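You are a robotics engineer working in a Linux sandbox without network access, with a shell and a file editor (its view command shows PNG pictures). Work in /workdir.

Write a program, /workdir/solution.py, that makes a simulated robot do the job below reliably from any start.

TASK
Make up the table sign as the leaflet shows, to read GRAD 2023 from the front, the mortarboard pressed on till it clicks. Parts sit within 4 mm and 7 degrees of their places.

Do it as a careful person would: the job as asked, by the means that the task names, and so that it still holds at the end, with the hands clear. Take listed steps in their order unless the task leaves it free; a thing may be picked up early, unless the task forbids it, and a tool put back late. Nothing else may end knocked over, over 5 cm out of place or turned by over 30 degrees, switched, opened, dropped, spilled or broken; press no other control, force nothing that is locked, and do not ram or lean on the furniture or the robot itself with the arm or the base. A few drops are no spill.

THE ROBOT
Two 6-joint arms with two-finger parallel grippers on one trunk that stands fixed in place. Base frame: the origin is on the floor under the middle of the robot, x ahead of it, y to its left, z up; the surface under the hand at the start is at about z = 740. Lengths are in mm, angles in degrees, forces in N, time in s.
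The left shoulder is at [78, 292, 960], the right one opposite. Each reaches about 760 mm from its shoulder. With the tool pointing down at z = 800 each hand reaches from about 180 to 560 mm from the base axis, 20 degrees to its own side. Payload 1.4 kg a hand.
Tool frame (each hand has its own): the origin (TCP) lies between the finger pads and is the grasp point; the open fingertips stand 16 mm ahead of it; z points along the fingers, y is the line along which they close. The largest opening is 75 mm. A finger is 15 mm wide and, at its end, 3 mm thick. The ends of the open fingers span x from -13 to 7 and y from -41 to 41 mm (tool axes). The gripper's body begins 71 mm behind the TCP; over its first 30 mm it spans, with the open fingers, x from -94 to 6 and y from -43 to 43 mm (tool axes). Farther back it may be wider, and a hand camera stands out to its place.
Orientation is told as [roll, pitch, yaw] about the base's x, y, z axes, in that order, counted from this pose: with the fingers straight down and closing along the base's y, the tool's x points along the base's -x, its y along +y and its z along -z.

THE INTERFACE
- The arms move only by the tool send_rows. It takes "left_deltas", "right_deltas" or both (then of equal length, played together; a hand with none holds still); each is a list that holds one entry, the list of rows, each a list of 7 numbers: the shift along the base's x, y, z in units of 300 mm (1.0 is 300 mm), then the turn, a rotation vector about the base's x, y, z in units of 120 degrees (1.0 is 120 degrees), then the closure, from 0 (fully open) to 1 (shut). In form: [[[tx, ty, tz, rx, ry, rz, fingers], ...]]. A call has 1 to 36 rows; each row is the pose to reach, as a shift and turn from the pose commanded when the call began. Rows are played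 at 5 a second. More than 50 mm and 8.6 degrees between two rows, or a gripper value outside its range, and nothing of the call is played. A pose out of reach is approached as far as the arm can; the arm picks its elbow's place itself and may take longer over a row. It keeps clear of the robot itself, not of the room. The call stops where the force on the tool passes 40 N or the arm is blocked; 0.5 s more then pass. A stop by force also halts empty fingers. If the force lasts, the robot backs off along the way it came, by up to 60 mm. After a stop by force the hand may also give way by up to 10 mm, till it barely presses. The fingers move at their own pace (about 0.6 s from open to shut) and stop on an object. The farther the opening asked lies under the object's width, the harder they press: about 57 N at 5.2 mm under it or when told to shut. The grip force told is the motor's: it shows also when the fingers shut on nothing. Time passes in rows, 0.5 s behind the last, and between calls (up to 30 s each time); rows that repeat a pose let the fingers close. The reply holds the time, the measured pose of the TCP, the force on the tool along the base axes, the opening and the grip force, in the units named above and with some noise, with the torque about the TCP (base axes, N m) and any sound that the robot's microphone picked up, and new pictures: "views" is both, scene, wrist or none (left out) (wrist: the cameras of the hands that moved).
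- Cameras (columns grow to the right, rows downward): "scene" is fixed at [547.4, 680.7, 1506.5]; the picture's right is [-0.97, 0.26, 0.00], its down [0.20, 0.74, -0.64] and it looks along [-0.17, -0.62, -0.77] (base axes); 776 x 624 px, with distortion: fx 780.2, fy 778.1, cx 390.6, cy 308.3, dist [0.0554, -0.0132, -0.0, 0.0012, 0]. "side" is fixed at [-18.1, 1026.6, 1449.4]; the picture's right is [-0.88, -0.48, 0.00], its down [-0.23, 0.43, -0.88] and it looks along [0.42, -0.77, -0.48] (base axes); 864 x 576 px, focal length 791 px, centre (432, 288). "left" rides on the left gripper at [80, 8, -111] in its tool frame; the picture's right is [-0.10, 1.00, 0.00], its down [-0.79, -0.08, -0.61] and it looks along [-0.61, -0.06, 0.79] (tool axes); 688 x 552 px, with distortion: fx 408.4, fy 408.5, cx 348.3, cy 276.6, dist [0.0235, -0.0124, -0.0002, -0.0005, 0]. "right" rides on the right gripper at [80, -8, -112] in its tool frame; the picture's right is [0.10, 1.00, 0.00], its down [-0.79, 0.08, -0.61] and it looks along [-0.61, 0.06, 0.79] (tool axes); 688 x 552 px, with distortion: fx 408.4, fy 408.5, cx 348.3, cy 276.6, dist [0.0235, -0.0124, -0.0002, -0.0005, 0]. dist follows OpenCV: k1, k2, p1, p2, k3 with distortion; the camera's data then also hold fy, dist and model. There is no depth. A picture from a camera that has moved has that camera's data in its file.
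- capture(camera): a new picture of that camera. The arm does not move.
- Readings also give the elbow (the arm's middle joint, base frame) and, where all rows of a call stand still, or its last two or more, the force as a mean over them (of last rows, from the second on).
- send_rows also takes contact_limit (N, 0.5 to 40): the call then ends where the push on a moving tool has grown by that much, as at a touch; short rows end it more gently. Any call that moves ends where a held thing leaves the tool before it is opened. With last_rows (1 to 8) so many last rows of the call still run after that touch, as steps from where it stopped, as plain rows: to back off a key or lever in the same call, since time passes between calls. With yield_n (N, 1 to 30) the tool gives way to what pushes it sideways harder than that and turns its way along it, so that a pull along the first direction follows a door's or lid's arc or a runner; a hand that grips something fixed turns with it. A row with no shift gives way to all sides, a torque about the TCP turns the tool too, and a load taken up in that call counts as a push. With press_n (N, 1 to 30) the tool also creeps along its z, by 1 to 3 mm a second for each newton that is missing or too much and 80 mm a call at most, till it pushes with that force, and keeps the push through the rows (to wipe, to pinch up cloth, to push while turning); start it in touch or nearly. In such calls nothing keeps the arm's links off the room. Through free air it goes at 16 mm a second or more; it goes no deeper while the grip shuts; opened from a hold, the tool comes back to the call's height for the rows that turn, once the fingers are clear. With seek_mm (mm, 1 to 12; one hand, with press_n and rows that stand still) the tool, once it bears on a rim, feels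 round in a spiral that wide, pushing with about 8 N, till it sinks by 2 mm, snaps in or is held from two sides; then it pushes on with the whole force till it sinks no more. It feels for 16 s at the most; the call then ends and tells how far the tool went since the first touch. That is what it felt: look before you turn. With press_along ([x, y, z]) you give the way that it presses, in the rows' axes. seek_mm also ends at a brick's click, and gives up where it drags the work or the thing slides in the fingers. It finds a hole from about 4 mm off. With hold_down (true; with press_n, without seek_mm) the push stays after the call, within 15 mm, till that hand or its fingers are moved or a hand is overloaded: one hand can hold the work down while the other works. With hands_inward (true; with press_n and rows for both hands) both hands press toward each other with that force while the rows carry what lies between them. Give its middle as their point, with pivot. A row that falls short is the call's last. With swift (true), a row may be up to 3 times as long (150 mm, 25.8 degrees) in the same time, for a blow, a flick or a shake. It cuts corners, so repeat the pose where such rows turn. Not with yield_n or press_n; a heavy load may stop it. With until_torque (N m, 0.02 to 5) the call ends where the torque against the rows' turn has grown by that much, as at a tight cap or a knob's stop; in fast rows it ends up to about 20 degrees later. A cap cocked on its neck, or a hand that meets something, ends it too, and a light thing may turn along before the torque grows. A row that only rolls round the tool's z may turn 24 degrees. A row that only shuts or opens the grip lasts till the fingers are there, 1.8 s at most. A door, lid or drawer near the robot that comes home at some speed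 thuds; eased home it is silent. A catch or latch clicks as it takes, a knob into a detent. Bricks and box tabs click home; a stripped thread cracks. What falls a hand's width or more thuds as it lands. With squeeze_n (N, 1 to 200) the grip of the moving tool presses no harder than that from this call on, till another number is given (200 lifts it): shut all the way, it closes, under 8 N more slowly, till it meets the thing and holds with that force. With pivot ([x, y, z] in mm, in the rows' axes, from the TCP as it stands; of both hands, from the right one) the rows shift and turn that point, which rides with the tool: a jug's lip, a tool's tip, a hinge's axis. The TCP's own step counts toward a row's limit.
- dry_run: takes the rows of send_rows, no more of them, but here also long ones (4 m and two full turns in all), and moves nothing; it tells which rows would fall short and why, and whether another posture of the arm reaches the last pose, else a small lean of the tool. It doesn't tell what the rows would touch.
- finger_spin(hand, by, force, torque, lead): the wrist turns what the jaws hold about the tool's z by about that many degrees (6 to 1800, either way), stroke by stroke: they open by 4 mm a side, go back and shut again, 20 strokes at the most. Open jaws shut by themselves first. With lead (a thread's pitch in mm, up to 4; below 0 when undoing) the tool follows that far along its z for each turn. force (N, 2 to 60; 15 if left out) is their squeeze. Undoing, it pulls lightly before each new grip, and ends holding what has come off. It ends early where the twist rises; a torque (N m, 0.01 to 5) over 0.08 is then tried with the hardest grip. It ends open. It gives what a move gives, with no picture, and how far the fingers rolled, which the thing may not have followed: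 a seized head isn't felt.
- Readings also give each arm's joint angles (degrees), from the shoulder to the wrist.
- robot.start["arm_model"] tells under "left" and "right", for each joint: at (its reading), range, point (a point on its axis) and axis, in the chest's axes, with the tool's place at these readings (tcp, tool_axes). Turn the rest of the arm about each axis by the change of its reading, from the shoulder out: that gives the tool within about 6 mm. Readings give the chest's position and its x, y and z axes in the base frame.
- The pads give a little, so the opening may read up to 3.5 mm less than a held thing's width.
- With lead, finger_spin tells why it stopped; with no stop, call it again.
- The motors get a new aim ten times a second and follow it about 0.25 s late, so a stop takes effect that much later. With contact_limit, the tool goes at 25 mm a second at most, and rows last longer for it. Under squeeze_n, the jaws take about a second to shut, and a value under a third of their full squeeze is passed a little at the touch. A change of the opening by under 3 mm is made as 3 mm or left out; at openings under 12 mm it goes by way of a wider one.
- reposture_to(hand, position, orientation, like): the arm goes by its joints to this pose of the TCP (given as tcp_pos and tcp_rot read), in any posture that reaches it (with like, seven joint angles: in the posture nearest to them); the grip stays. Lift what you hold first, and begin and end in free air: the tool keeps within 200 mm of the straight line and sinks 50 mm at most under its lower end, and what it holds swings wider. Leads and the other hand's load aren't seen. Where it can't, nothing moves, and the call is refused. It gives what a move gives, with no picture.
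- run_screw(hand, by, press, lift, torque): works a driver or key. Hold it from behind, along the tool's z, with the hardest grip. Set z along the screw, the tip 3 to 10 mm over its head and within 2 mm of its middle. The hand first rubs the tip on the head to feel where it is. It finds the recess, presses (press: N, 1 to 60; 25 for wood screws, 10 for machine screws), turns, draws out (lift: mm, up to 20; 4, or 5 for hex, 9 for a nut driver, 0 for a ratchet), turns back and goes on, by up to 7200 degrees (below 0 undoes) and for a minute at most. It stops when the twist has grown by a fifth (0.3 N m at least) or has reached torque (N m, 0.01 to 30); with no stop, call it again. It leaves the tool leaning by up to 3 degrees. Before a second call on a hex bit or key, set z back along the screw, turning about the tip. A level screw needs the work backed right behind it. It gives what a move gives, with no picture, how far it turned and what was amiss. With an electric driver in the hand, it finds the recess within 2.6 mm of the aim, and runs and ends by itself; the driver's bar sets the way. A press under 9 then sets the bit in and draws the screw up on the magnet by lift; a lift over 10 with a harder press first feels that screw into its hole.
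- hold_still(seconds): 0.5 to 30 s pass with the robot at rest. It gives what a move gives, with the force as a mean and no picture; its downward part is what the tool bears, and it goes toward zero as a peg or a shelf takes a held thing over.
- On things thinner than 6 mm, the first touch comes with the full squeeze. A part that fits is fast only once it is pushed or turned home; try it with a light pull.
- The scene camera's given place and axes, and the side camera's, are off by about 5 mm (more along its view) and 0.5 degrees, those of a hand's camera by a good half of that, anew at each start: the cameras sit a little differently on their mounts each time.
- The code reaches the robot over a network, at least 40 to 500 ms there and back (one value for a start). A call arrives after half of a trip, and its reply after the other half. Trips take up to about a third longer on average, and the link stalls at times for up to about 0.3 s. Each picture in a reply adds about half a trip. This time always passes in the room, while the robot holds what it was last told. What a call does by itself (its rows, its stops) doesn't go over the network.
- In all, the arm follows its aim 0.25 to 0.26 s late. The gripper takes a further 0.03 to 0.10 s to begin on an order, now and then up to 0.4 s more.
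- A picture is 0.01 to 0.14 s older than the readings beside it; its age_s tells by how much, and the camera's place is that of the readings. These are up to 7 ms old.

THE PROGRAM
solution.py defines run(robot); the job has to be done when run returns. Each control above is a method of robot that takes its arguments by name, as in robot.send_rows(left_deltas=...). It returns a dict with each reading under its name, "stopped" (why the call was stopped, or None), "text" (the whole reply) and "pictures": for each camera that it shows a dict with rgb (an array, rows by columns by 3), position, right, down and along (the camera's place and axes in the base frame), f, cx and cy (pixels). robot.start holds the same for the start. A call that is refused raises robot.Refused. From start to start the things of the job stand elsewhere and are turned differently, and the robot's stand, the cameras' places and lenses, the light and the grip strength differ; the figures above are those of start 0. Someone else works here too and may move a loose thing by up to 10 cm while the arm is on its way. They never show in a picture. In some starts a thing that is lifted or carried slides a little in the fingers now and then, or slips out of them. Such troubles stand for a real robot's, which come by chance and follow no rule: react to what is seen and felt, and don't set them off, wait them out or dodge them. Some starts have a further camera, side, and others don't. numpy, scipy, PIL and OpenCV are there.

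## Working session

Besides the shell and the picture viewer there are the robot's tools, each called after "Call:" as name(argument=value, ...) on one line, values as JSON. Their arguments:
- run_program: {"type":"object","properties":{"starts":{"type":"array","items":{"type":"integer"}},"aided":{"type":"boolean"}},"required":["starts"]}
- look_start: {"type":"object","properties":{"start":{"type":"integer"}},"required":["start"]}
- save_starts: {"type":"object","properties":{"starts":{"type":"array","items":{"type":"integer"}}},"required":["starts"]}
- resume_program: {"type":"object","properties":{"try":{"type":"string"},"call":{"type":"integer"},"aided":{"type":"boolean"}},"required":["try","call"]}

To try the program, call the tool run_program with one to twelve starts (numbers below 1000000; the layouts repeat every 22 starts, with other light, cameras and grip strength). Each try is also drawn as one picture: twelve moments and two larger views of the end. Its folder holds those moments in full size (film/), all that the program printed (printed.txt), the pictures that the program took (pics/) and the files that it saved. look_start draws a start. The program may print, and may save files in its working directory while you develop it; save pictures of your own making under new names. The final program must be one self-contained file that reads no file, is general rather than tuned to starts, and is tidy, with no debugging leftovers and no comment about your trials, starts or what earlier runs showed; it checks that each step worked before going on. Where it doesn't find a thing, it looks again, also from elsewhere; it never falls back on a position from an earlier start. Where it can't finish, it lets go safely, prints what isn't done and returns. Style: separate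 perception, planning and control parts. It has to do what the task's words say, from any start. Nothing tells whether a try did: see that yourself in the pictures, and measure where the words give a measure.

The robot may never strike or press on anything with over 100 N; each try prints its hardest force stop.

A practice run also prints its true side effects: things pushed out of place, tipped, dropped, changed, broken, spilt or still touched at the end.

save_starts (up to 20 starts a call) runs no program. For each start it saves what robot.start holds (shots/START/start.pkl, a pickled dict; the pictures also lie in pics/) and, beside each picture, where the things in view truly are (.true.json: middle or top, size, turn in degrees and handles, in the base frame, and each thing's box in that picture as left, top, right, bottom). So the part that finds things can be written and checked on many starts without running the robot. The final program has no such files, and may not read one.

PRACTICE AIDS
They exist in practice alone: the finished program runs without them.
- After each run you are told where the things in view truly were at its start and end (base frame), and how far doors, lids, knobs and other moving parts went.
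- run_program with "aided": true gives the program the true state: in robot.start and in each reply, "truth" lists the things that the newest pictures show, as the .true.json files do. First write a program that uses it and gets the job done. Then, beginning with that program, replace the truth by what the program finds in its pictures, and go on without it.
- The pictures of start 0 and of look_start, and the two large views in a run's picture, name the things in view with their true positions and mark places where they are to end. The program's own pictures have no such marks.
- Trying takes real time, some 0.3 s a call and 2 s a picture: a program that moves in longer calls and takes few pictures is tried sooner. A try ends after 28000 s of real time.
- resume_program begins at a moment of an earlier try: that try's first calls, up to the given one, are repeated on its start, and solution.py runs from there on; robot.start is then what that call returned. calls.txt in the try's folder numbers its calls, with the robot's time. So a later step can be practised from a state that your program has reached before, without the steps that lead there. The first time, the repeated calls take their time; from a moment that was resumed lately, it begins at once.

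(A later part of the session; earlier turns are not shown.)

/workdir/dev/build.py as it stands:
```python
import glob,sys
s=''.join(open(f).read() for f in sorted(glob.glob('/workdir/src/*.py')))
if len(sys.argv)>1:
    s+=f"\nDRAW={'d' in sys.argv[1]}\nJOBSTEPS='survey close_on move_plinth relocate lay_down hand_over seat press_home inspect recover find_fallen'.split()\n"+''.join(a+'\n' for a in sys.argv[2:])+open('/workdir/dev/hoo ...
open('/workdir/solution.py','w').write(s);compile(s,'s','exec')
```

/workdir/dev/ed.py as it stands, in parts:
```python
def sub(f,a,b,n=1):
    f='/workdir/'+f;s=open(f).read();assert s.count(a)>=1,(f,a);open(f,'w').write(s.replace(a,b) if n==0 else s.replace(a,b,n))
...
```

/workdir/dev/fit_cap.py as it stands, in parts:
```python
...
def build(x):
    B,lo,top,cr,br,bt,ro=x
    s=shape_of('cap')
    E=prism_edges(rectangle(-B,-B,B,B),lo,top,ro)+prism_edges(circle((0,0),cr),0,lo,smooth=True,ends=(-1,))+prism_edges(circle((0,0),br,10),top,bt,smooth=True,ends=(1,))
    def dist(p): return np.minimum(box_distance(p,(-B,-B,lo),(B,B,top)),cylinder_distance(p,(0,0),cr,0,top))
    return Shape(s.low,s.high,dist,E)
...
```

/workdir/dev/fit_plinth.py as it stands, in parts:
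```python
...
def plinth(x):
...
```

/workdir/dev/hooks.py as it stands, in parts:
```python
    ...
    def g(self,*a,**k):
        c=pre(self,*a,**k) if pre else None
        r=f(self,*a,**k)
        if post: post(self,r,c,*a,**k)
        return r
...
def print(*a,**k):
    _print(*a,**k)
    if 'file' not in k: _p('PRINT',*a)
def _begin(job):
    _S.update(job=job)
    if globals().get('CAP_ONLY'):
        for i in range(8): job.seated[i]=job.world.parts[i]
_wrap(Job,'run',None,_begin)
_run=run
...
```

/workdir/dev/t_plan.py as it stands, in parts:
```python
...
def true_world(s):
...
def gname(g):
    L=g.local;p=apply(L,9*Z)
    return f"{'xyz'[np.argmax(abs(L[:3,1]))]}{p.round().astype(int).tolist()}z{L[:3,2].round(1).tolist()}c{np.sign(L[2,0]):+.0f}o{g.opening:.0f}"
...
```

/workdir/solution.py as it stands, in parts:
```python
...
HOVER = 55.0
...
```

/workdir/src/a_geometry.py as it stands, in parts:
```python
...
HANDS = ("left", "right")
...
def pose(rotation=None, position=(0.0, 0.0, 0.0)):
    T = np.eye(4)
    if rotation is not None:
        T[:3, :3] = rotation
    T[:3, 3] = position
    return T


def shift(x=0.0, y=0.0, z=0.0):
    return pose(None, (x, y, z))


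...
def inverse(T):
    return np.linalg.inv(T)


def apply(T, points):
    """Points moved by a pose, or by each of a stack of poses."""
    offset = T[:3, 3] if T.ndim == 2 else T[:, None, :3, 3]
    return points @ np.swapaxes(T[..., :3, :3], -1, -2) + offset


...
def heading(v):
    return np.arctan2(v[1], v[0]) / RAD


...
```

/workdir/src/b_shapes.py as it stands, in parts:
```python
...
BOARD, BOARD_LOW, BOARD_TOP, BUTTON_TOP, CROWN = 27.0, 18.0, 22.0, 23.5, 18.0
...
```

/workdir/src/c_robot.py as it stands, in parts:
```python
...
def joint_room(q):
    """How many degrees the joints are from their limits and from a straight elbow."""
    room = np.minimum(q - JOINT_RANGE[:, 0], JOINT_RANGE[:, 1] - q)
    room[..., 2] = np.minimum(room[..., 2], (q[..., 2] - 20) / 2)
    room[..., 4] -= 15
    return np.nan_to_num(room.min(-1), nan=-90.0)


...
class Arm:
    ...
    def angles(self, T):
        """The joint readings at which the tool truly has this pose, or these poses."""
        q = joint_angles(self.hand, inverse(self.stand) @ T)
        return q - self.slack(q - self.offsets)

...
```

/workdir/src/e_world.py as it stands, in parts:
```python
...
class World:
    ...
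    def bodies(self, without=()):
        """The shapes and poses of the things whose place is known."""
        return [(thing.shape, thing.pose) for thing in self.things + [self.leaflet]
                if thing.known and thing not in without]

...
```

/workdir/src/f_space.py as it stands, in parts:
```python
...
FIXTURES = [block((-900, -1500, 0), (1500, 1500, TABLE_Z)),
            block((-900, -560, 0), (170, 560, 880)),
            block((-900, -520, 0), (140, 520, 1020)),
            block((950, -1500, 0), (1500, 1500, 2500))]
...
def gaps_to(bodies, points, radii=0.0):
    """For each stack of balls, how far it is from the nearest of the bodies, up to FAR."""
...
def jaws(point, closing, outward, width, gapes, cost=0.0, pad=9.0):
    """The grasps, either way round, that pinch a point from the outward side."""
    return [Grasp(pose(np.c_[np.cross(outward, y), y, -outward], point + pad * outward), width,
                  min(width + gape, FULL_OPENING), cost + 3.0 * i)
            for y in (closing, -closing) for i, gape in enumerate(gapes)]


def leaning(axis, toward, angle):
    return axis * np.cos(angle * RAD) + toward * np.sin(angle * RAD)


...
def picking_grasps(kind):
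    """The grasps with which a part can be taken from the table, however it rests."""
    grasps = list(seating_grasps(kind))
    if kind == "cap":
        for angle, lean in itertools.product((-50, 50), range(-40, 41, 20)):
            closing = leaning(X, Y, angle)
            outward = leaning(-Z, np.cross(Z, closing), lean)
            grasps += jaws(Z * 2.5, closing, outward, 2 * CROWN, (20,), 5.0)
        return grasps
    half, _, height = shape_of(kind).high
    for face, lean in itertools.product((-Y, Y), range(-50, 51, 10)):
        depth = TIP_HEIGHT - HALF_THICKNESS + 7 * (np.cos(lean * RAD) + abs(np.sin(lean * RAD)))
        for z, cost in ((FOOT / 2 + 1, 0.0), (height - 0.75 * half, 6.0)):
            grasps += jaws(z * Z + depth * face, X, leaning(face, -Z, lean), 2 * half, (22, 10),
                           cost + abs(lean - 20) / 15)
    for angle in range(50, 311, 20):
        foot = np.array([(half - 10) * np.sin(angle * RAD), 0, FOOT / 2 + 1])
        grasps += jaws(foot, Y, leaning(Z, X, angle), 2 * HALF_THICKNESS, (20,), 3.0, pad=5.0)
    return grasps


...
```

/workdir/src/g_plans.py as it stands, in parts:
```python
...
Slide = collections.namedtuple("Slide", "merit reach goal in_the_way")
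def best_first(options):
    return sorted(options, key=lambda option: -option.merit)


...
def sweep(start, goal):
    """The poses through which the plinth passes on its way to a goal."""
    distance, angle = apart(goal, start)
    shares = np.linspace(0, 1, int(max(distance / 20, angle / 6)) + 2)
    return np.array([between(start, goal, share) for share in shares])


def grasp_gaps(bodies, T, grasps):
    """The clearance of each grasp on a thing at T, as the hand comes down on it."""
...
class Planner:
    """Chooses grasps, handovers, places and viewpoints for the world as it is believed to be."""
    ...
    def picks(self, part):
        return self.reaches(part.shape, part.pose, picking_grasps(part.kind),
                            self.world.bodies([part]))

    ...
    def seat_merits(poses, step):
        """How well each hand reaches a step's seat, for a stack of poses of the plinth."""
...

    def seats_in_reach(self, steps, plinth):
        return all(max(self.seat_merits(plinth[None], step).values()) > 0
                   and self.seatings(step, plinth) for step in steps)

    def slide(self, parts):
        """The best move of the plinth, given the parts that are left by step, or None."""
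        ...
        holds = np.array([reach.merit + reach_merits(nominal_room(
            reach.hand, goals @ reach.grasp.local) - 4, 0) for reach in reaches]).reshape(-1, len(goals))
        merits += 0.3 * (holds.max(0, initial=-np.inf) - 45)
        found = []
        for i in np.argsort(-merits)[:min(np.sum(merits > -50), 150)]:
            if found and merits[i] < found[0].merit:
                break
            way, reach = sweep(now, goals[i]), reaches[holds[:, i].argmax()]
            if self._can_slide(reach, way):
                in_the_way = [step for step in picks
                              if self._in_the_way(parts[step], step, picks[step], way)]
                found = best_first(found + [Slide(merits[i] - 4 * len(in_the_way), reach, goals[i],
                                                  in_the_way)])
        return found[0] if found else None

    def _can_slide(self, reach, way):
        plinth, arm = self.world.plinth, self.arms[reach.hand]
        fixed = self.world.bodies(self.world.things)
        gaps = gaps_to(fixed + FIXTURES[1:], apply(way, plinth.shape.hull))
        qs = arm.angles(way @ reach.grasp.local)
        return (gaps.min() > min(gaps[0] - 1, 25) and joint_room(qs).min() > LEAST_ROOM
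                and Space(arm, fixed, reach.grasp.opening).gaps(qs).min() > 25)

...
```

```bash
cd /workdir; cat src/h_control.py src/i_job.py
```

```text
# ======================================================================================
# Control
# ======================================================================================

# The longest shift and turn of a row.
BRISK, STEADY, GENTLE = (36.0, 7.5), (14.0, 3.0), (4.0, 1.0)
MOST_ROWS = 36
# How stiffly each joint follows its aim, in N m a radian.
STIFFNESS = np.array([80.0, 80.0, 80.0, 10.0, 10.0, 10.0])


class Trouble(Exception):
    """A step didn't work."""


def friction_lag(hand, q, way):
    """How far friction keeps each joint behind its aim as it turns one way or the other."""
    load = abs(gravity_levers(hand, q))
    return ((0.16, 0, 0, 0.26, 0.28, 0.22)
            + load * np.where(way > 0, (0, 0.28, 0.21, 0.3, 0.3, 0), (0, 0.4, 0.31, 0.3, 0.3, 0)))


def spaced(start, end, pose_at, pace):
    """The points of a straight line at which the tool's poses are no more than a row apart."""
    count = 1
    while True:
        points = np.linspace(start, end, count + 1)
        poses = [pose_at(point) for point in points]
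        excess = np.max([np.divide(apart(a, b), pace) for a, b in zip(poses, poses[1:])])
        if excess <= 1:
            return list(points[1:])
        count = max(count + 1, int(count * excess))


class Rig:
    """Moves the arms and takes pictures, and keeps the world up to date with the replies."""

    def __init__(self, robot, world, planner):
        self.robot, self.world, self.planner, self.arms = robot, world, planner, world.arms
        self.aims = {hand: arm.read for hand, arm in self.arms.items()}
        self.aim_is_exact = dict.fromkeys(HANDS, False)
        self.openings = dict.fromkeys(HANDS, FULL_OPENING)
        self.widths = {}
        self.clicked = False

    def _take(self, reply):
        self.world.take(reply)
        self.clicked |= any(word in str(reply.get("heard")) for word in ("click", "snap"))
        for hand in HANDS:
            part = self.world.held(hand)
            if part is not None and abs(self.arms[hand].opening - self.widths[hand]) > 4:
                self.world.lose(part)
                raise Trouble(f"the {part.kind} slipped from the {hand} hand")

    def play(self, hand, poses):
        """Sends the aim through some poses, as they are read."""
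        for first in range(0, len(poses), MOST_ROWS):
            chunk = poses[first:first + MOST_ROWS]
            steps = np.array([difference(T, self.aims[hand]) for T in chunk])
            closure = np.full(len(chunk), 1 - self.openings[hand] / FULL_OPENING)
            rows = np.c_[steps[:, :3] / 300, steps[:, 3:] / 120, closure]
            reply = self.robot.send_rows(**{hand + "_deltas": [rows.tolist()]})
            self.aims[hand] = chunk[-1]
            stop = reply["stopped"] or next((key for key in reply if "out of reach" in key), None)
            try:
                self._take(reply)
            finally:
                if stop:
                    self.aims[hand], self.aim_is_exact[hand] = self.arms[hand].read, False
            if stop:
                raise Trouble(f"the {hand} arm didn't get there: {stop}")

    def _follow(self, hand, qs):
        """Moves through joint readings, aiming ahead of each joint by its friction."""
        last = self.arms[hand].q
        lead = np.nan_to_num(joint_angles(hand, self.aims[hand]) - last)
        if not np.all(joint_room(np.array(qs)) > -10):
            raise Trouble(f"the {hand} arm can't reach")
        aims = []
        for q in qs:
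            way = np.sign(q - last) * (abs(q - last) > 0.03)
            lag = friction_lag(hand, q, way)
            lead = np.where(way == 0, lead, way * np.clip(way * lead, 0.9 * lag, 2.2 * lag))
            last = np.where(way == 0, last, q)
            aims.append(tool_pose(hand, last + lead))
        poses, before = [], self.aims[hand]
        for aim in aims:
            poses += [between(before, aim, share)
                      for share in spaced(0, 1, functools.partial(between, before, aim), (48, 8.4))]
            before = aim
        self.play(hand, poses + poses[-1:] * 2)

    def _fix_aim(self, hand):
        """Rows count from the last aim, which isn't told after a stop: this sets it anew."""
        T = self.arms[hand].read
        orientation = Rotation.from_matrix((T @ DOWN)[:3, :3]).as_euler("xyz", degrees=True)
        try:
            reply = self.robot.reposture_to(hand=hand, position=T[:3, 3].tolist(),
                                            orientation=orientation.tolist())
        except self.robot.Refused:
            return
        self.aims[hand], self.aim_is_exact[hand] = T, True
        self._take(reply)

    def travel(self, hand, q, opening=None):
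        """Goes to joint readings by a free route, opening as asked on the way."""
        arm = self.arms[hand]
        if not self.aim_is_exact[hand] and arm.pose[2, 3] > TABLE_Z + 40:
            self._fix_aim(hand)
        opening = self.openings[hand] if opening is None else opening
        route = self.planner.route(hand, q, max(opening, arm.opening))
        if route is None:
            raise Trouble(f"no free route for the {hand} arm")
        self.openings[hand] = opening
        qs, pose_at = [], functools.partial(tool_pose, hand)
        for start, end in zip([arm.q, *route], route):
            leg = [start] + spaced(start, end, pose_at, BRISK)
            qs += [0.65 * start + 0.35 * leg[1], *leg[1:-1], 0.35 * leg[-2] + 0.65 * end, end]
        self._follow(hand, qs)

    def park(self, hand):
        if abs(self.arms[hand].q - PARKED).max() > 3:
            self.travel(hand, PARKED)

    def glide(self, hand, T, pace=STEADY):
        """Moves the tool in a straight line to a true pose."""
        arm = self.arms[hand]
        pose_at = functools.partial(between, arm.pose, T)
        shares = [0.0] + spaced(0, 1, pose_at, pace)
        shares.insert(-1, 0.3 * shares[-2] + 0.7)
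        qs = arm.angles(np.array([pose_at(share) for share in shares]))
        self._follow(hand, list(qs[1:] - qs[0] + arm.q))

    def settle(self, hand, T, tolerance, point=(0.0, 0.0, 0.0), slack=1.0):
        """Glides to a pose, and corrects till a point of the tool is within a tolerance of its place.

        Its height may be off by slack times as much.
        """
        for count in range(6):
            now = self.arms[hand].pose
            miss = np.linalg.norm((apply(now, point) - apply(T, point)) / (1, 1, slack))
            if miss < tolerance * (1 + 0.1 * count) and apart(now, T)[1] < 0.6 + tolerance / 2:
                return
            if count >= 2 and apart(now, T)[0] > 6:
                raise Trouble(f"the {hand} hand is held up")
            self.glide(hand, T)

    def set_opening(self, hand, opening):
        self.openings[hand] = opening
        self.play(hand, [self.aims[hand]] * 4)

    def grip(self, hand, width):
        """Shuts the fingers, and tells whether they hold something of that width."""
        self.set_opening(hand, 0.0)
        self.widths[hand] = self.arms[hand].opening
        return -5 < self.widths[hand] - width < 2.5

    def press(self, hand, point, forces):
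        """Presses straight down at a point of the tool, with one force after another till something
        clicks, and then eases off. The soft joints turn an aim beyond the pose into a force."""
        arm, rest = self.arms[hand], self.aims[hand]
        levers = (lever(arm.pose[:3, :3] @ point) @ tool_jacobian(hand, arm.q))[2] / RAD / 1000
        q = joint_angles(hand, rest)

        def aims(start, end):
            return [tool_pose(hand, q - force * levers / STIFFNESS / RAD)
                    for force in np.linspace(start, end, int(abs(end - start) / 2.5) + 2)]

        before = 0.0
        for force in forces:
            self.play(hand, aims(before, force) + aims(force, force))
            before = force
            if self.clicked:
                break
        self.play(hand, aims(before, 0) + [rest])

    def picture(self, camera):
        return self.world.develop(camera, self.robot.capture(camera=camera)["pictures"][camera])

    def look(self, cameras, first=()):
        """Takes pictures, and gives the best fit of each thing that they show."""
        scores = {}
        for camera in cameras:
            for thing, score in self.world.observe(self.picture(camera), first).items():
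                scores[thing] = max(score, scores.get(thing, 0))
        return scores


# ======================================================================================
# The job
# ======================================================================================

MOST_TRIES = 12
SURVEY_SPOTS = ((520, 0), (500, 280), (330, 0), (650, 120), (330, 300), (640, 400))
# Where, beside its seat, a part is tried in turn till it goes in.
PROBES = ((0, 0), (0, 0), (0, 1.3), (0, -1.3), (1.5, 0), (-1.5, 0))
PRESS_FORCES = (10, 15, 20, 25, 30, 35)


class Job:
    def __init__(self, robot):
        self.start, self.failures = robot.start, (Trouble, robot.Refused)
        self.world = World(robot.start)
        self.planner = Planner(self.world)
        self.rig = Rig(robot, self.world, self.planner)
        self.plinth, self.arms = self.world.plinth, self.world.arms
        self.fixed_cameras = [name for name in ("scene", "side") if name in self.world.cameras]
        self.grasp = None
        self.finished = False

    def run(self):
        pictures = [self.world.develop(name, self.start["pictures"][name])
                    for name in self.fixed_cameras + list(HANDS)]
        self.world.find_leaflet(pictures)
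        for picture in pictures:
            self.world.observe(picture)
        fewest, tries = len(SEATS), 0
        while not self.finished and tries < MOST_TRIES:
            self.attempt(self.advance)
            left = len(self.steps_left())
            fewest, tries = min(fewest, left), 0 if left < fewest else tries + 1
        if self.finished:
            print("The sign is made up.")
        else:
            self.give_up()

    def attempt(self, action, *arguments):
        try:
            action(*arguments)
        except self.failures as trouble:
            print(f"Trouble: {trouble}")

    def give_up(self):
        for hand in HANDS:
            self.attempt(self.let_go, hand)
            self.attempt(self.rig.park, hand)
        print("Not in place:", ", ".join(SEATS[step][0] for step in self.steps_left()) or "unchecked")

    def steps_left(self):
        return [step for step, (kind, _) in enumerate(SEATS)
                if self.world.occupant(step) is None or (kind == "cap" and not self.rig.clicked)]

    def parts_left(self):
        """The parts that aren't seated yet, by step. Of two alike, each goes to the far seat."""
        steps = self.steps_left()
        seated = [self.world.occupant(step) for step in range(len(SEATS)) if step not in steps]
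        loose = [part for part in self.world.parts if part not in seated]
        loose.sort(key=lambda part: -part.middle[1] if part.known else 0)
        parts = {}
        for step in sorted(steps, key=lambda step: (self.plinth.pose @ SEATS[step][1])[1, 3]):
            parts[step] = next(part for part in loose
                               if part.kind == SEATS[step][0] and part not in parts.values())
        return dict(sorted(parts.items()))

    def advance(self):
        """Does the next thing that is needed."""
        held = self.world.held("left") or self.world.held("right")
        if held is None or not self.plinth.known:
            self.survey()
        parts = self.parts_left()
        if held is not None:
            steps = [step for step in parts if SEATS[step][0] == held.kind]
            if steps[0] == min(parts):
                self.deliver(held, steps[0])
            else:
                self.lay_down(held, steps[0])
        elif not parts:
            self.finished = True
        elif not self.planner.seats_in_reach(parts, self.plinth.pose):
            self.move_plinth(parts)
        else:
            self.fetch(parts[min(parts)], min(parts))

    def fetch(self, part, step):
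        if not part.known:
            raise Trouble(f"can't find the {part.kind}")
        pick = self.planner.delivery(part, step)
        if pick is None:
            self.relocate(part, step)
        else:
            self.pick(part, pick)
            self.deliver(part, step)

    # ----- Looking

    def survey(self):
        """Looks over the table from the parked hands, and from elsewhere for what is missing."""
        for hand in HANDS:
            self.rig.park(hand)
        self.rig.look(self.fixed_cameras + list(HANDS))
        for (x, y), hand in itertools.product(SURVEY_SPOTS, HANDS):
            if all(thing.known for thing in self.world.things):
                return
            if not self.world.held(hand) and self.watch(hand, (x, y * side_of(hand), TABLE_Z), 330):
                self.rig.look([hand] + self.fixed_cameras)
                self.rig.park(hand)
        if not self.plinth.known:
            raise Trouble("can't find the plinth")

    def watch(self, hand, target, distance, facing=None, thing=None):
        """Brings a free hand's camera to bear on a point; gives the cameras that do."""
        viewpoints = self.planner.viewpoints(hand, np.array(target), distance, facing, thing)
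        for q in itertools.islice(viewpoints, 3):
            if self.planner.route(hand, q, FULL_OPENING) is not None:
                self.rig.travel(hand, q, FULL_OPENING)
                return [hand]
        return []

    def check(self, cameras, *things):
        """Looks at things that have to be in view for the work to go on."""
        seen = self.rig.look(cameras, things)
        for thing in things:
            if thing not in seen or not thing.known:
                raise Trouble(f"the {thing.kind} isn't where it should be")

    # ----- Taking hold and letting go

    def close_on(self, thing, reach):
        """Brings a hand down on a thing, looking on the way, and shuts it."""
        rig, hand, grasp = self.rig, reach.hand, reach.grasp
        planned = thing.pose
        rig.travel(hand, self.arms[hand].angles(shift(z=HOVER) @ planned @ grasp.local),
                   grasp.opening)
        rig.look(self.fixed_cameras[:1])
        picture = rig.picture(hand)
        score = self.world.observe(picture, [thing]).get(thing, 0)
        if thing.known and score < SURE_FIT and thing.parent is None and thing is not self.plinth:
            score = self.world.confirm(picture, thing)
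        if not score or not self.planner.still_free(thing, planned, reach):
            raise Trouble(f"the {thing.kind} isn't where it was")
        rig.glide(hand, shift(z=20) @ thing.pose @ grasp.local)
        if thing not in rig.look([hand], [thing]) or not self.planner.still_free(thing, planned, reach):
            self.lift(hand)
            raise Trouble(f"the {thing.kind} isn't where it was")
        rig.settle(hand, shift(z=20) @ thing.pose @ grasp.local, 2.5)
        rig.settle(hand, thing.pose @ grasp.local, 1.5)
        self.grasp = grasp
        if not rig.grip(hand, grasp.width):
            self.release(hand)
            raise Trouble(f"the {hand} hand missed the {thing.kind}")

    def lift(self, hand):
        self.rig.glide(hand, shift(z=HOVER) @ self.arms[hand].pose)

    def release(self, hand):
        self.rig.set_opening(hand, self.grasp.opening)
        self.lift(hand)

    def pick(self, part, reach):
        self.close_on(part, reach)
        self.world.attach(part, reach.hand, reach.grasp.local)
        self.lift(reach.hand)
        self.rig.look([reach.hand], [part])

    def held_grasp(self, part):
        return self.grasp._replace(local=inverse(part.local))

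    def lay_down(self, part, step, slide=None):
        rig, hand = self.rig, part.parent.hand
        rig.park(other(hand))
        place = self.planner.resting_place(part, step, hand, self.held_grasp(part), slide)
        if place is None:
            raise Trouble(f"found no place for the {part.kind}")
        rig.travel(hand, self.arms[hand].angles(shift(z=HOVER) @ place.pose @ inverse(part.local)))
        rig.look([hand], [part])
        rig.settle(hand, shift(z=DROP) @ place.pose @ inverse(part.local), 2.0)
        self.world.put(part, None, laid_flat(part.shape, part.pose), (3, 3, 0.15, 0.1, 0.1, 3))
        self.release(hand)
        rig.look([hand], [part])

    def let_go(self, hand):
        part = self.world.held(hand)
        if part is not None and self.plinth.known:
            self.lay_down(part, [kind for kind, _ in SEATS].index(part.kind))

    # ----- Making room

    def move_plinth(self, parts):
        slide = self.planner.slide(parts)
        if slide is None:
            raise Trouble("found no way to bring the plinth within reach")
        for step in slide.in_the_way:
            self.relocate(parts[step], step, slide)
        for hand in HANDS:
            self.rig.park(hand)
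        rig, plinth, hand = self.rig, self.plinth, slide.reach.hand
        self.close_on(plinth, slide.reach)
        hold = inverse(plinth.pose) @ self.arms[hand].pose
        rig.glide(hand, slide.goal @ hold)
        self.world.put(plinth, None, laid_flat(plinth.shape, self.arms[hand].pose @ inverse(hold)),
                       (6, 6, 0.15, 0.1, 0.1, 4))
        rig.glide(hand, plinth.pose @ hold)
        self.release(hand)
        rig.look([hand], [plinth])

    def relocate(self, part, step, slide=None):
        for hand in HANDS:
            self.rig.park(hand)
        pick = part.known and self.planner.relocation(part, step, slide)
        if not pick:
            raise Trouble(f"found no way to move the {part.kind}")
        self.pick(part, pick)
        self.lay_down(part, step, slide)

    # ----- From the hand to the seat

    def deliver(self, part, step):
        hand = part.parent.hand
        grasp = self.held_grasp(part)
        if not self.planner.can_seat(step, hand, grasp):
            handover = self.planner.handover(part, hand, grasp,
                                             self.planner.seatings(step, self.plinth.pose))
            if handover is None:
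                return self.lay_down(part, step)
            self.hand_over(part, handover)
        self.seat(part, step)

    def hand_over(self, part, handover):
        rig, giver = self.rig, part.parent.hand
        taker, grasp = other(giver), handover.grasp
        rig.park(taker)
        rig.travel(giver, handover.q)
        rig.look([giver], [part])
        rig.travel(taker, self.arms[taker].angles(part.pose @ grasp.local @ shift(z=-STAND_OFF)),
                   grasp.opening)
        self.check([taker, giver], part)
        rig.settle(taker, part.pose @ grasp.local @ shift(z=-28), 2.5)
        rig.look([taker], [part])
        rig.settle(taker, part.pose @ grasp.local, 1.2)
        if not rig.grip(taker, grasp.width):
            self.draw_back(taker, grasp.opening)
            raise Trouble(f"the {taker} hand missed the {part.kind}")
        self.world.attach(part, taker, grasp.local)
        opening, self.grasp = self.grasp.opening, grasp
        self.draw_back(giver, opening)
        rig.look([giver, taker], [part])

    def draw_back(self, hand, opening):
        self.rig.set_opening(hand, opening)
        self.rig.glide(hand, self.arms[hand].pose @ shift(z=-STAND_OFF))

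    def over_seat(self, part, step, *offset):
        """The pose of the tool that holds a part so far from its seat."""
        return self.plinth.pose @ shift(*offset) @ SEATS[step][1] @ inverse(part.local)

    def seat(self, part, step):
        """Sets a part in its seat, while the other hand's camera watches."""
        rig, hand, plinth = self.rig, part.parent.hand, self.plinth
        rig.park(other(hand))
        rig.travel(hand, self.arms[hand].angles(self.over_seat(part, step, 0, 0, HOVER - 10)))
        rig.look([hand], [plinth, part])
        if not plinth.known:
            raise Trouble("the plinth isn't where it was")
        cameras = self.watch(other(hand), part.middle, 190, plinth.pose[:3, 1], part)
        cameras = (cameras or self.fixed_cameras) + [hand]
        if not any(self.insert(part, step, probe, cameras) for probe in PROBES):
            self.lift(hand)
            raise Trouble(f"the {part.kind} didn't go into its seat")
        if part.kind == "cap":
            rig.clicked = False
            rig.glide(hand, self.over_seat(part, step, 0, 0, 0), GENTLE)
            rig.press(hand, part.local[:3, 3], PRESS_FORCES)
        else:
            rig.glide(hand, self.over_seat(part, step, 0, 0, -1), GENTLE)
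        self.world.put(part, plinth, SEATS[step][1], IN_SEAT)
        self.release(hand)
        rig.look(cameras, [plinth, part])

    def insert(self, part, step, probe, cameras):
        """Lowers a part a little way into its seat, and tells whether it went in."""
        rig, hand, foot = self.rig, part.parent.hand, part.local[:3, 3]
        mouth = PIN_TOP - POST_TOP if part.kind == "cap" else FOOT
        self.check(cameras, self.plinth, part)
        if not is_near(self.over_seat(part, step, 0, 0, mouth), self.arms[hand].pose, 60, 25):
            raise Trouble("the plinth isn't where it was")
        rig.settle(hand, self.over_seat(part, step, 0, 0, mouth + 6), 2.0, foot, slack=1.5)
        rig.look([hand], [self.plinth, part])
        if not self.plinth.known:
            raise Trouble("the plinth isn't where it was")
        rig.settle(hand, self.over_seat(part, step, *probe, mouth + 3.5), 0.8, foot, slack=3)
        rig.glide(hand, self.over_seat(part, step, *probe, mouth - 9), GENTLE)
        if (inverse(self.plinth.pose @ SEATS[step][1]) @ part.pose)[2, 3] < mouth - 4:
            return True
        rig.glide(hand, self.over_seat(part, step, 0, 0, mouth + 8))
        return False


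def run(robot):
    Job(robot).run()
```

```bash
cd /workdir; cat dev/t_plan.py dev/lib.py dev/ed.py dev/lg.sh dev/mont.py; ls runs | tail; ls shots | wc -l
```

```text
exec(open('/workdir/dev/lib.py').read())
def true_world(s):
    st=pickle.load(open(f'shots/{s}/start.pkl','rb'))
    w=World(st);pics=[w.develop(c,st['pictures'][c]) for c in ('scene','side','left','right') if c in st['pictures']]
    w.find_leaflet(pics)
    tr=true_things(s)
    for s2 in (s+22,):
        if len(tr)<10 and s2<40: tr+=[t for t in true_things(s2) if not any(apart(t[1],u[1])[0]<10 for u in tr)]
    for k,T in sorted(tr,key=lambda t:t[1][1,3]):
        t=next((t for t in w.things if t.kind==k and t.local is None),None)
        if t: w.put(t,None,T,NUDGED)
    return w
def gname(g):
    L=g.local;p=apply(L,9*Z)
    return f"{'xyz'[np.argmax(abs(L[:3,1]))]}{p.round().astype(int).tolist()}z{L[:3,2].round(1).tolist()}c{np.sign(L[2,0]):+.0f}o{g.opening:.0f}"
if __name__=='__main__':
  for s in map(int,sys.argv[1:]):
    w=true_world(s);pl=Planner(w);t0=time.time()
    parts=dict(enumerate(w.parts));now=w.plinth.pose
    def reloc(i,sl):
        p=parts[i];pk=pl.relocation(p,i,sl)
        if pk is None: return f' [{p.kind} NO RELOC]'
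        P=pl.resting_place(p,i,pk.hand,pk.grasp,sl);T=P.pose;w.put(p,None,T,NUDGED)
        return f' [{p.kind}>{T[0,3]:.0f},{T[1,3]:.0f}{"" if P.leads_on else " DEAD"}{"" if abs(T[2,2])<.1 or p.kind=="cap" else " UP"}]'
    msg=f"{s} {now[:2,3].round()} {heading(now[:,0]):.0f}"
    if not pl.seats_in_reach(parts,now):
        sl=pl.slide(parts)
        if sl is None: print(s,'NO SLIDE');continue
        msg+=f" -> {sl.goal[:2,3].round()} {heading(sl.goal[:,0]):.0f} {sl.reach.hand[0]}{'B' if sl.reach.grasp.width<20 else ''} {'' if pl.seats_in_reach(parts,sl.goal) else 'BADGOAL'}"
        for i in sl.in_the_way: msg+=reloc(i,sl)
        w.put(w.plinth,None,sl.goal,NUDGED)
    for i,p in parts.items():
        if p.known:
            pk=pl.delivery(p,i)
            if pk is None: msg+=reloc(i,None);pk=pl.delivery(p,i)
            msg+=f' {p.kind}:'+(f'{pk.hand[0]}{pk.merit:.0f}' if pk else 'NONE')
        w.put(p,w.plinth,SEATS[i][1],NUDGED)
    print(msg,f'{time.time()-t0:.1f}s',flush=True)
import glob as _g,os as _o
_o.environ.setdefault('OPENBLAS_NUM_THREADS','1')
for _f in sorted(_g.glob('/workdir/src/*.py')): exec(compile(open(_f).read(),_f,'exec'))
import sys,pickle,json,time
sys.path.insert(0,'/workdir/dev')
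from mont import mont
np.set_printoptions(precision=2,suppress=True,linewidth=220)
KIND={'sign plinth':'plinth','mortarboard':'cap','g-shaped letter':'G','r-shaped letter':'R','a-shaped letter':'A','d-shaped letter':'D','two-shaped numeral':'2','zero-shaped numeral':'0','three-shaped numeral':'3'}
def true_things(s):
    out={}
    for f in _g.glob(f'/workdir/shots/{s}/pics/*.true.json'):
        for t in json.load(open(f))['things']:
            if t['name'] not in KIND: continue
            k=KIND[t['name']];sh=shape_of(k);x,y=t['centre'][:2];T=sh.resting(rot_z(t['yaw'])@sh.rests[0],x,y)
            if k=='cap': T=T@shift(0,2,0)
            out[k,x,y]=(k,T)
    return list(out.values())
def draw(world,pic,scale=1.5,gamma=0.7,seen=None):
    im=(255*(pic.rgb[...,::-1]/255.)**gamma).astype(np.uint8);im[pic.screen>0,2]//=2
    im=cv2.resize(im,None,fx=scale,fy=scale,interpolation=cv2.INTER_CUBIC)
    back=inverse(world.cameras[pic.camera].pose)
    def dot(p,c): cv2.circle(im,tuple(np.round(((p+0.5)*scale-0.5)*16).astype(int)),10,c,-1,cv2.LINE_AA,4)
    for t in world.things:
        if not t.known: continue
        T=back@t.pose;o=visible_outline(pic,t.shape,T,world._screens(pic,[t]))
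        if len(o.points)==0: continue
        px,n,_=project_outline(pic,o,T);off,w=nearest_edges(pic,px,n,1.5)
        for p,ok in zip(px,(w>0)&(abs(off)<0.8)): dot(p,(0,255,0) if ok else (0,0,255))
    if world.leaflet.known:
        P=apply(back@world.leaflet.pose@rot_y(30),shell((0,-210,0),(0,210,297),6));P=P[pic.shows(P)]
        L=apply(inverse(back@world.leaflet.pose@rot_y(30)),P);P=P[(abs(L[:,1])>209)|(L[:,2]<1)|(L[:,2]>296)]
        for p in pic.project(P): dot(p,(255,0,255))
    return im
def sub(f,a,b,n=1):
    f='/workdir/'+f;s=open(f).read();assert s.count(a)>=1,(f,a);open(f,'w').write(s.replace(a,b) if n==0 else s.replace(a,b,n))
def span(f,a,b,new):
    f='/workdir/'+f;s=open(f).read();i=s.index(a);j=s.index(b,i) if b else len(s);open(f,'w').write(s[:i]+new+s[j:])
#!/bin/bash
# usage: lg.sh run from_call to_call
awk -v a=$2 -v b=$3 '{n=substr($1,2)+0} /^\[/ && n>=a && n<=b' /workdir/runs/$1/log.txt | sed -E 's/ (G|R|A|D|2|0|3|ca):0\.[0-9]+//g; s/ err \[[-0-9., ]+\] \[/ [/; s/  +/ /g; s/\[ /[/g' | grep -v 'travel . \[-20. -5' | cut -c1-${4:-170}
import sys,cv2,numpy as np
def mont(ims,out,cols=3,scale=1.0,rot=False):
    ims=[cv2.imread(f) if isinstance(f,str) else f for f in ims]
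    if rot: ims=[i[::-1,::-1] for i in ims]
    h=max(i.shape[0] for i in ims);w=max(i.shape[1] for i in ims)
    ims=[np.pad(i,((0,h-i.shape[0]),(0,w-i.shape[1]),(0,0))) for i in ims]
    while len(ims)%cols: ims.append(np.zeros_like(ims[0]))
    m=np.vstack([np.hstack(ims[i:i+cols]) for i in range(0,len(ims),cols)])
    if scale!=1: m=cv2.resize(m,None,fx=scale,fy=scale,interpolation=cv2.INTER_AREA if scale<1 else cv2.INTER_CUBIC)
    cv2.imwrite(out,m)
if __name__=='__main__':
    mont(sys.argv[5:],sys.argv[1],int(sys.argv[2]),float(sys.argv[3]),sys.argv[4]=='r')
008_start4
009_start4
010_start1
010_start2
010_start4
010_start9
011_start0
012_start1
012_start4
012_start9
40
```

```bash
cd /workdir; cat > /tmp/e.py <<'E'
exec(open('/workdir/dev/ed.py').read())
sub('src/g_plans.py',"            if self._can_slide(reach, way):\n","            if self._can_slide(reach, way) and self.seats_in_reach(parts, goals[i], 3):\n")
sub('src/g_plans.py',"""    def seats_in_reach(self, steps, plinth):
        return all(max(self.seat_merits(plinth[None], step).values()) > 0
""","""    def seats_in_reach(self, steps, plinth, spare=0.0):
        return all(max(self.seat_merits(plinth[None], step).values()) > spare
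""")
sub('dev/hooks.py',"""    if globals().get('CAP_ONLY'):
        for i in range(8): job.seated[i]=job.world.parts[i]
""","")
sub('dev/build.py',"survey close_on move_plinth relocate lay_down hand_over seat press_home inspect recover find_fallen","survey close_on move_plinth relocate lay_down hand_over seat insert give_up")
E
python3 /tmp/e.py; cat > /tmp/t.py <<'E'
exec(open('/workdir/dev/t_plan.py').read().split("if __name__")[0])
for s in (3,12):
    w=true_world(s);pl=Planner(w)
    print(s,'plinth',w.plinth.pose[:3,3],heading(w.plinth.pose[:,0]),'leaflet',w.leaflet.local[:3,3])
    for p in w.parts: print('  ',p.kind,p.known and (p.middle,round(heading(p.pose[:,0]))),p.known and [(r.hand[0],gname(r.grasp),round(r.merit)) for r in pl.picks(p)[:2]])
E
python3 /tmp/t.py; python3 dev/mont.py dev/m.png 2 1 n shots/3/pics/*scene.png shots/12/pics/*scene.png
```

```text
3 plinth [ 525. -116.  740.] -172.0 leaflet [ 732.3  -192.43  740.  ]
   G (array([ 551., -508.,  748.]), -66) [('r', 'x[0, -4, 8]z[0.0, 0.9, 0.3]c-1o74', 30), ('r', 'x[0, -5, 8]z[0.0, 0.9, 0.5]c-1o74', 29)]
   R (array([659.,  42., 748.]), -65) []
   A (array([ 487., -261.,  748.]), -109) [('r', 'x[0, -4, 68]z[0.0, 0.9, 0.3]c-1o74', 24), ('r', 'x[0, -3, 8]z[-0.0, 1.0, -0.2]c-1o62', 24)]
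   D (array([628., 180., 748.]), -76) [('l', 'x[0, -5, 8]z[0.0, 0.9, 0.5]c-1o74', 29), ('l', 'x[0, -5, 8]z[0.0, 0.8, 0.6]c-1o74', 29)]
   2 (array([ 405., -352.,  748.]), -134) [('r', 'x[0, -4, 8]z[0.0, 0.9, 0.3]c-1o58', 30), ('r', 'x[0, -3, 8]z[0.0, 1.0, 0.2]c-1o58', 29)]
   0 (array([555.,  93., 748.]), -82) [('l', 'x[0, -4, 8]z[0.0, 0.9, 0.3]c-1o58', 30), ('l', 'x[0, -5, 8]z[0.0, 0.9, 0.5]c-1o58', 29)]
   2 (array([406.,  70., 748.]), -70) [('l', 'x[0, -4, 8]z[0.0, 0.9, 0.3]c-1o58', 30), ('r', 'x[0, -4, 8]z[0.0, 0.9, 0.3]c-1o58', 30)]
   3 (array([ 546., -409.,  748.]), -87) [('r', 'x[0, -4, 8]z[0.0, 0.9, 0.3]c-1o58', 30), ('r', 'x[0, -3, 8]z[0.0, 1.0, 0.2]c-1o58', 29)]
   cap (array([ 290.87, -208.28,  751.75]), -69) [('r', 'x[0, 0, 16]z[-0.0, -0.0, -1.0]c+0o75', 30), ('r', 'x[0, 0, 16]z[-0.0, -0.0, -1.0]c+0o64', 22)]
12 plinth [511.   3. 740.] 0.0 leaflet [715.4  -38.36 740.  ]
   G (array([ 555., -363.,  748.]), -100) [('r', 'x[0, -4, 8]z[0.0, 0.9, 0.3]c-1o74', 30), ('r', 'x[0, -3, 8]z[0.0, 1.0, 0.2]c-1o74', 29)]
   R (array([560., 170., 748.]), -98) [('l', 'x[0, -4, 8]z[0.0, 0.9, 0.3]c-1o74', 30), ('l', 'x[0, -3, 8]z[0.0, 1.0, 0.2]c-1o74', 29)]
   A (array([ 588., -259.,  748.]), -109) [('r', 'x[0, -4, 8]z[0.0, 0.9, 0.3]c-1o74', 30), ('r', 'x[0, -5, 8]z[0.0, 0.9, 0.5]c-1o74', 29)]
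   D (array([588., 274., 748.]), -117) [('l', 'x[0, -4, 8]z[0.0, 0.9, 0.3]c-1o74', 30), ('l', 'x[0, -5, 8]z[0.0, 0.9, 0.5]c-1o74', 29)]
   2 (array([ 365., -150.,  748.]), -105) [('r', 'x[0, -4, 8]z[0.0, 0.9, 0.3]c-1o58', 30), ('l', 'x[0, -5, 8]z[0.0, 0.9, 0.5]c-1o58', 29)]
   0 (array([383., 216., 748.]), -94) [('l', 'x[0, -4, 8]z[0.0, 0.9, 0.3]c-1o58', 30), ('l', 'x[0, -3, 8]z[0.0, 1.0, 0.2]c-1o58', 29)]
   2 (array([370., 116., 748.]), -91) [('l', 'x[0, -5, 8]z[0.0, 0.8, 0.6]c-1o58', 29), ('r', 'x[0, -5, 8]z[0.0, 0.8, 0.6]c-1o58', 29)]
   3 (array([ 350., -295.,  748.]), -97) [('r', 'x[0, -4, 8]z[0.0, 0.9, 0.3]c-1o58', 30), ('r', 'x[0, -3, 8]z[0.0, 1.0, 0.2]c-1o58', 29)]
   cap (array([ 615.15, -133.64,  751.75]), -145) []
```

View /workdir/dev/m.png

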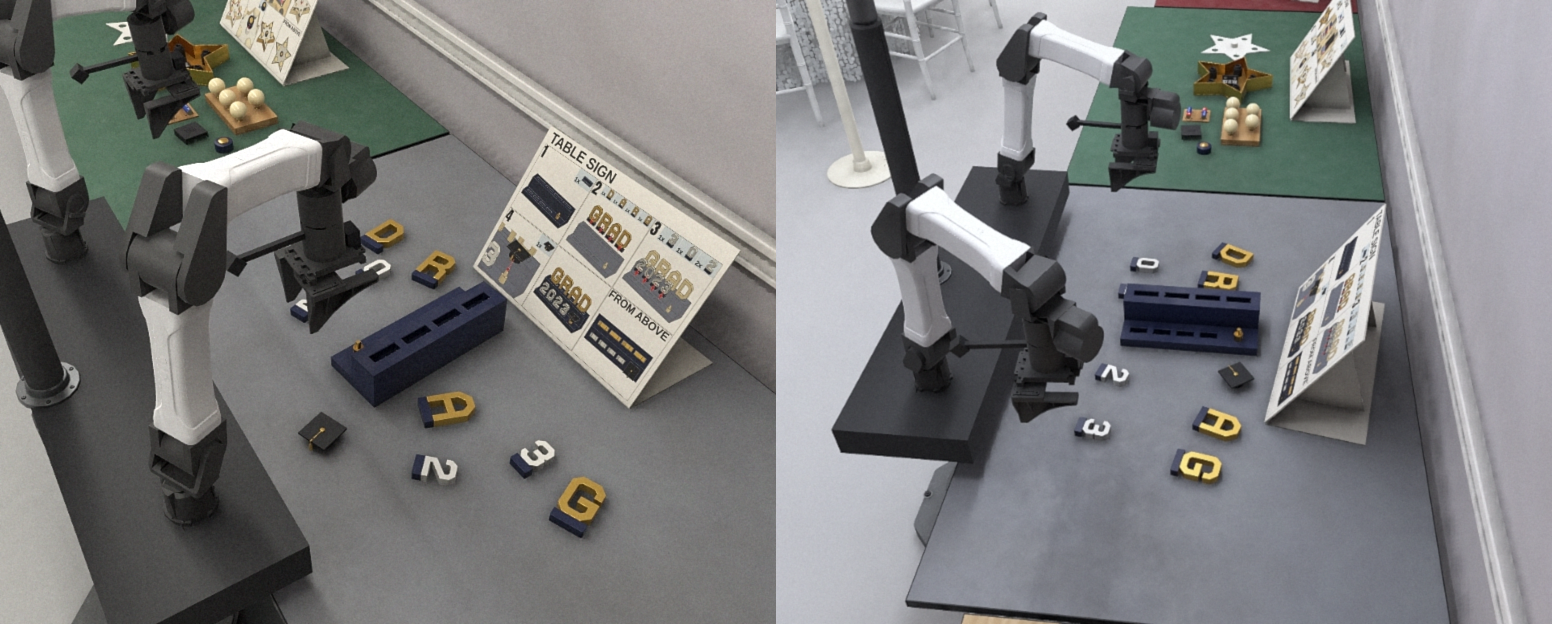

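```bash
cd /workdir; cat > /tmp/t.py <<'E'
exec(open('/workdir/dev/t_plan.py').read().split("if __name__")[0])
w=true_world(3);pl=Planner(w);p=w.parts[1];T=p.pose
print(T)
gs=picking_grasps('R');tools=T@np.array([g.local for g in gs])
for h in HANDS:
    room=np.minimum(*(joint_room(w.arms[h].angles(shift(z=z)@tools)) for z in (0,HOVER)))
    ok=[i for i in range(len(gs)) if room[i]>0]
    g0=grasp_gaps([(p.shape,T)]+FIXTURES,T,[gs[i] for i in ok]);g1=grasp_gaps([(w.plinth.shape,w.plinth.pose)],T,[gs[i] for i in ok]);g2=grasp_gaps(w.bodies([p,w.plinth]),T,[gs[i] for i in ok])
    for i,a,b,c in zip(ok,g0,g1,g2):
        if a>0: print(h,gname(gs[i]),room[i].round(1),a.round(1),b.round(1),c.round(1))
parts=dict(enumerate(w.parts));sl=pl.slide(parts);print(sl.goal[:2,3],heading(sl.goal[:,0]),sl.in_the_way)
way=sweep(w.plinth.pose,sl.goal)
print(gaps_to([(w.plinth.shape,np.eye(4))],apply(inverse(way)@p.pose,p.shape.hull)))
E
python3 /tmp/t.py
```

```text
[[  0.42   0.     0.91 619.58]
 [ -0.91   0.     0.42  23.62]
 [  0.    -1.     0.   748.  ]
 [  0.     0.     0.     1.  ]]
left x[0, -5, 8]z[0.0, 0.6, 0.8]c-1o74 3.5 2.8 -6.3 20.7
left x[0, -5, 8]z[0.0, 0.6, 0.8]c-1o62 3.5 2.8 -6.3 25.9
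right x[0, -5, 8]z[0.0, 0.8, 0.6]c-1o74 3.0 2.8 13.8 22.3
right x[0, -5, 8]z[0.0, 0.8, 0.6]c-1o62 3.0 2.8 13.8 27.3
right x[0, -5, 8]z[0.0, 0.6, 0.8]c-1o74 20.0 2.8 -6.3 20.7
right x[0, -5, 8]z[0.0, 0.6, 0.8]c-1o62 20.0 2.8 -6.3 25.9
[370. 100.] 167.99999999999997 [1, 5, 6]
[40.23 26.61 13.4   0.63  2.88  6.21  9.2  14.08 24.47 35.51 47.16 59.39 60.   60.   60.  ]
```

```bash
cd /workdir; cat > /tmp/e.py <<'E'
exec(open('/workdir/dev/ed.py').read())
sub('src/g_plans.py',"""            grasps += jaws(Z * 2.5, closing, outward, 2 * CROWN, (20,), 5.0)
        return grasps
""","""            grasps += jaws(Z * 2.5, closing, outward, 2 * CROWN, (20,), 5.0)
        for side, lean in itertools.product((-X, X), range(0, 51, 10)):
            beside_tassel = Z * (BOARD_LOW + BOARD_TOP) / 2 + 14 * side
            grasps += jaws(beside_tassel, Y, leaning(Z, side, lean), 2 * BOARD, (21,), 8.0, pad=5.0)
        return grasps
""")
sub('src/g_plans.py',"itertools.product((-Y, Y), range(-50, 51, 10)):","itertools.product((-Y, Y), (*range(-50, 41, 10), 45, 50)):")
sub('src/g_plans.py',"""                found = best_first(found + [Slide(merits[i] - 4 * len(in_the_way), reach, goals[i],
                                                  in_the_way)])
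""","""                bother = sum(4 if self.picks(parts[step]) else 40 for step in in_the_way)
                found = best_first(found + [Slide(merits[i] - bother, reach, goals[i], in_the_way)])
""")
E
python3 /tmp/e.py; (python3 dev/t_plan.py $(seq 0 10) > /tmp/p0.txt 2>&1 &); python3 dev/t_plan.py $(seq 11 21) > /tmp/p1.txt 2>&1; sleep 5; cat /tmp/p0.txt /tmp/p1.txt
```

```text
0 [482.  68.] -13 -> [350.  40.] 47 l  G:r107 R:l105 A:r114 D:l88 2:r107 0:l94 2:l91 3:r107 [cap>280,210] cap:l58 12.6s
1 [450.  -1.] 180 -> [370.   0.] 180 l  G:r97 R:l107 A:r101 D:l101 2:r90 0:l97 2:l102 3:r98 cap:r50 13.9s
2 [516.  48.] -89 -> [330.  20.] -69 l  [2>329,239] [cap>310,390] G:r116 R:l106 A:r108 D:l108 2:r106 0:l109 2:l107 3:r107 cap:l60 17.1s
3 [ 525. -116.] -172 -> [370. 100.] 168 r  [R NO RELOC] [0>271,-95] [2>359,209] G:r101 R:r98 A:r108 D:l94 2:r100 0:r104 2:l70 3:r103 [cap>280,-90] cap:l47 44.3s
4 [372. -19.] -152 -> [370.   0.] -172 l  G:r97 R:l107 A:r101 D:l109 2:r90 0:l97 2:l103 3:r98 cap:r52 11.3s
5 [474.   8.] 170 -> [350.   0.] 130 l  [cap>250,-90] G:r93 R:l110 A:r104 D:l104 2:l89 0:l109 2:l107 3:r94 cap:l61 21.8s
6 [400. -64.] 9 G:r108 [R>475,259] R:l107 A:r105 D:l97 2:r103 0:l103 2:l101 3:r75 cap:r51 9.3s
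7 [ 440. -111.] 171 [G>295,79] G:l105 R:l106 A:r86 D:l113 [2>250,-2] 2:l91 0:l98 2:l104 3:r90 [cap>370,-300] cap:r61 6.4s
8 [647. -50.] -82 -> [350. 100.] -42 rB  [R>280,-16] [2>389,269] G:r113 R:r113 A:r112 [D>280,-16] D:r109 2:r107 0:l107 2:l106 3:r107 cap:r52 30.7s
9 [572. -80.] -93 -> [350.   0.] -73 rB  [cap>280,-360] G:r110 R:l103 A:r108 D:l109 2:r105 0:l109 2:l108 3:r104 cap:r52 13.5s
10 [449. -90.] 175 [G>295,79] G:l105 R:l102 A:r92 D:l107 [2>299,-239] 2:l85 0:l97 2:l104 3:r91 cap:r61 6.5s
11 [574.  11.] -104 -> [370.  20.] -84 r  [2>299,209] [cap>250,-150] G:r112 R:l105 A:r108 D:l109 2:r105 0:l107 2:l108 3:r104 cap:l52 33.6s
12 [511.   3.] 0 -> [350.   0.] 40 l  [2>280,118] [cap NO RELOC] G:r110 R:l107 A:r107 D:l101 2:r107 0:l96 2:l103 3:r107 [cap NO RELOC] cap:NONE 31.2s
13 [590. -83.] 93 -> [ 370. -100.] 133 rB  [2>301,95] [cap>280,-210] G:r66 R:l115 A:r102 D:l118 [2>458,-6] 2:l110 0:l109 2:l106 3:r93 cap:r53 14.6s
14 [463. -34.] -171 -> [370. -20.] 129 r  G:r97 R:l96 A:r104 D:l107 2:r80 0:l109 2:l104 3:r96 [cap>340,-300] cap:r58 13.0s
15 [573. -66.] -79 -> [330.  60.] -59 rB  [R>355,259] [0>261,269] [2>271,-35] G:r113 R:l100 A:r110 D:l91 2:r106 0:l101 2:l97 3:r107 cap:l52 39.9s
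16 [507. -79.] 93 -> [330. -60.] 113 r  [cap>250,-240] G:r97 R:l117 A:r104 D:l98 2:r82 0:l109 2:l106 3:r95 cap:r53 33.7s
17 [515.  66.] -179 -> [370. 100.] 161 l  G:r101 R:l100 A:r106 D:l80 2:r100 [0>432,-74] 0:r104 [2>271,-125] 2:r102 3:r103 cap:r52 34.6s
18 [602. -90.] -87 -> [350. 100.] -47 rB  [R>280,-166] [2>301,-55] G:r111 R:r113 A:r110 [D>482,-68] D:r110 2:r107 0:l102 2:r106 3:r106 cap:l52 35.3s
19 [590. -41.] 116 -> [330.   0.] 96 l  [2>261,209] [cap>280,-330] G:r102 R:l98 A:r102 D:l99 2:r84 0:l94 2:l101 3:r94 cap:r53 31.1s
20 [461.  -9.] 150 -> [330.  40.] 110 l  G:r101 R:l101 A:r102 D:l89 2:r86 0:l96 2:l92 3:r94 [cap>250,-180] cap:l53 17.4s
21 [ 582. -107.] -65 -> [330.  40.] -65 l  [R>265,259] [0>379,245] [2>509,299] [cap>250,-90] G:r116 R:l105 A:r110 D:l98 2:r106 0:l109 2:l108 3:r107 cap:l61 33.9sTraceback (most recent call last):
  File "/tmp/e.py", line 2, in <module>
    sub('src/g_plans.py',"""            grasps += jaws(Z * 2.5, closing, outward, 2 * CROWN, (20,), 5.0)
    ~~~^^^^^^^^^^^^^^^^^^^^^^^^^^^^^^^^^^^^^^^^^^^^^^^^^^^^^^^^^^^^^^^^^^^^^^^^^^^^^^^^^^^^^^^^^^^^^^^^^
            return grasps
            ^^^^^^^^^^^^^
    ...<4 lines>...
            return grasps
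            ^^^^^^^^^^^^^
    """)
    ^^^^
  File "<string>", line 2, in sub
AssertionError: ('/workdir/src/g_plans.py', '            grasps += jaws(Z * 2.5, closing, outward, 2 * CROWN, (20,), 5.0)\n        return grasps\n')
```

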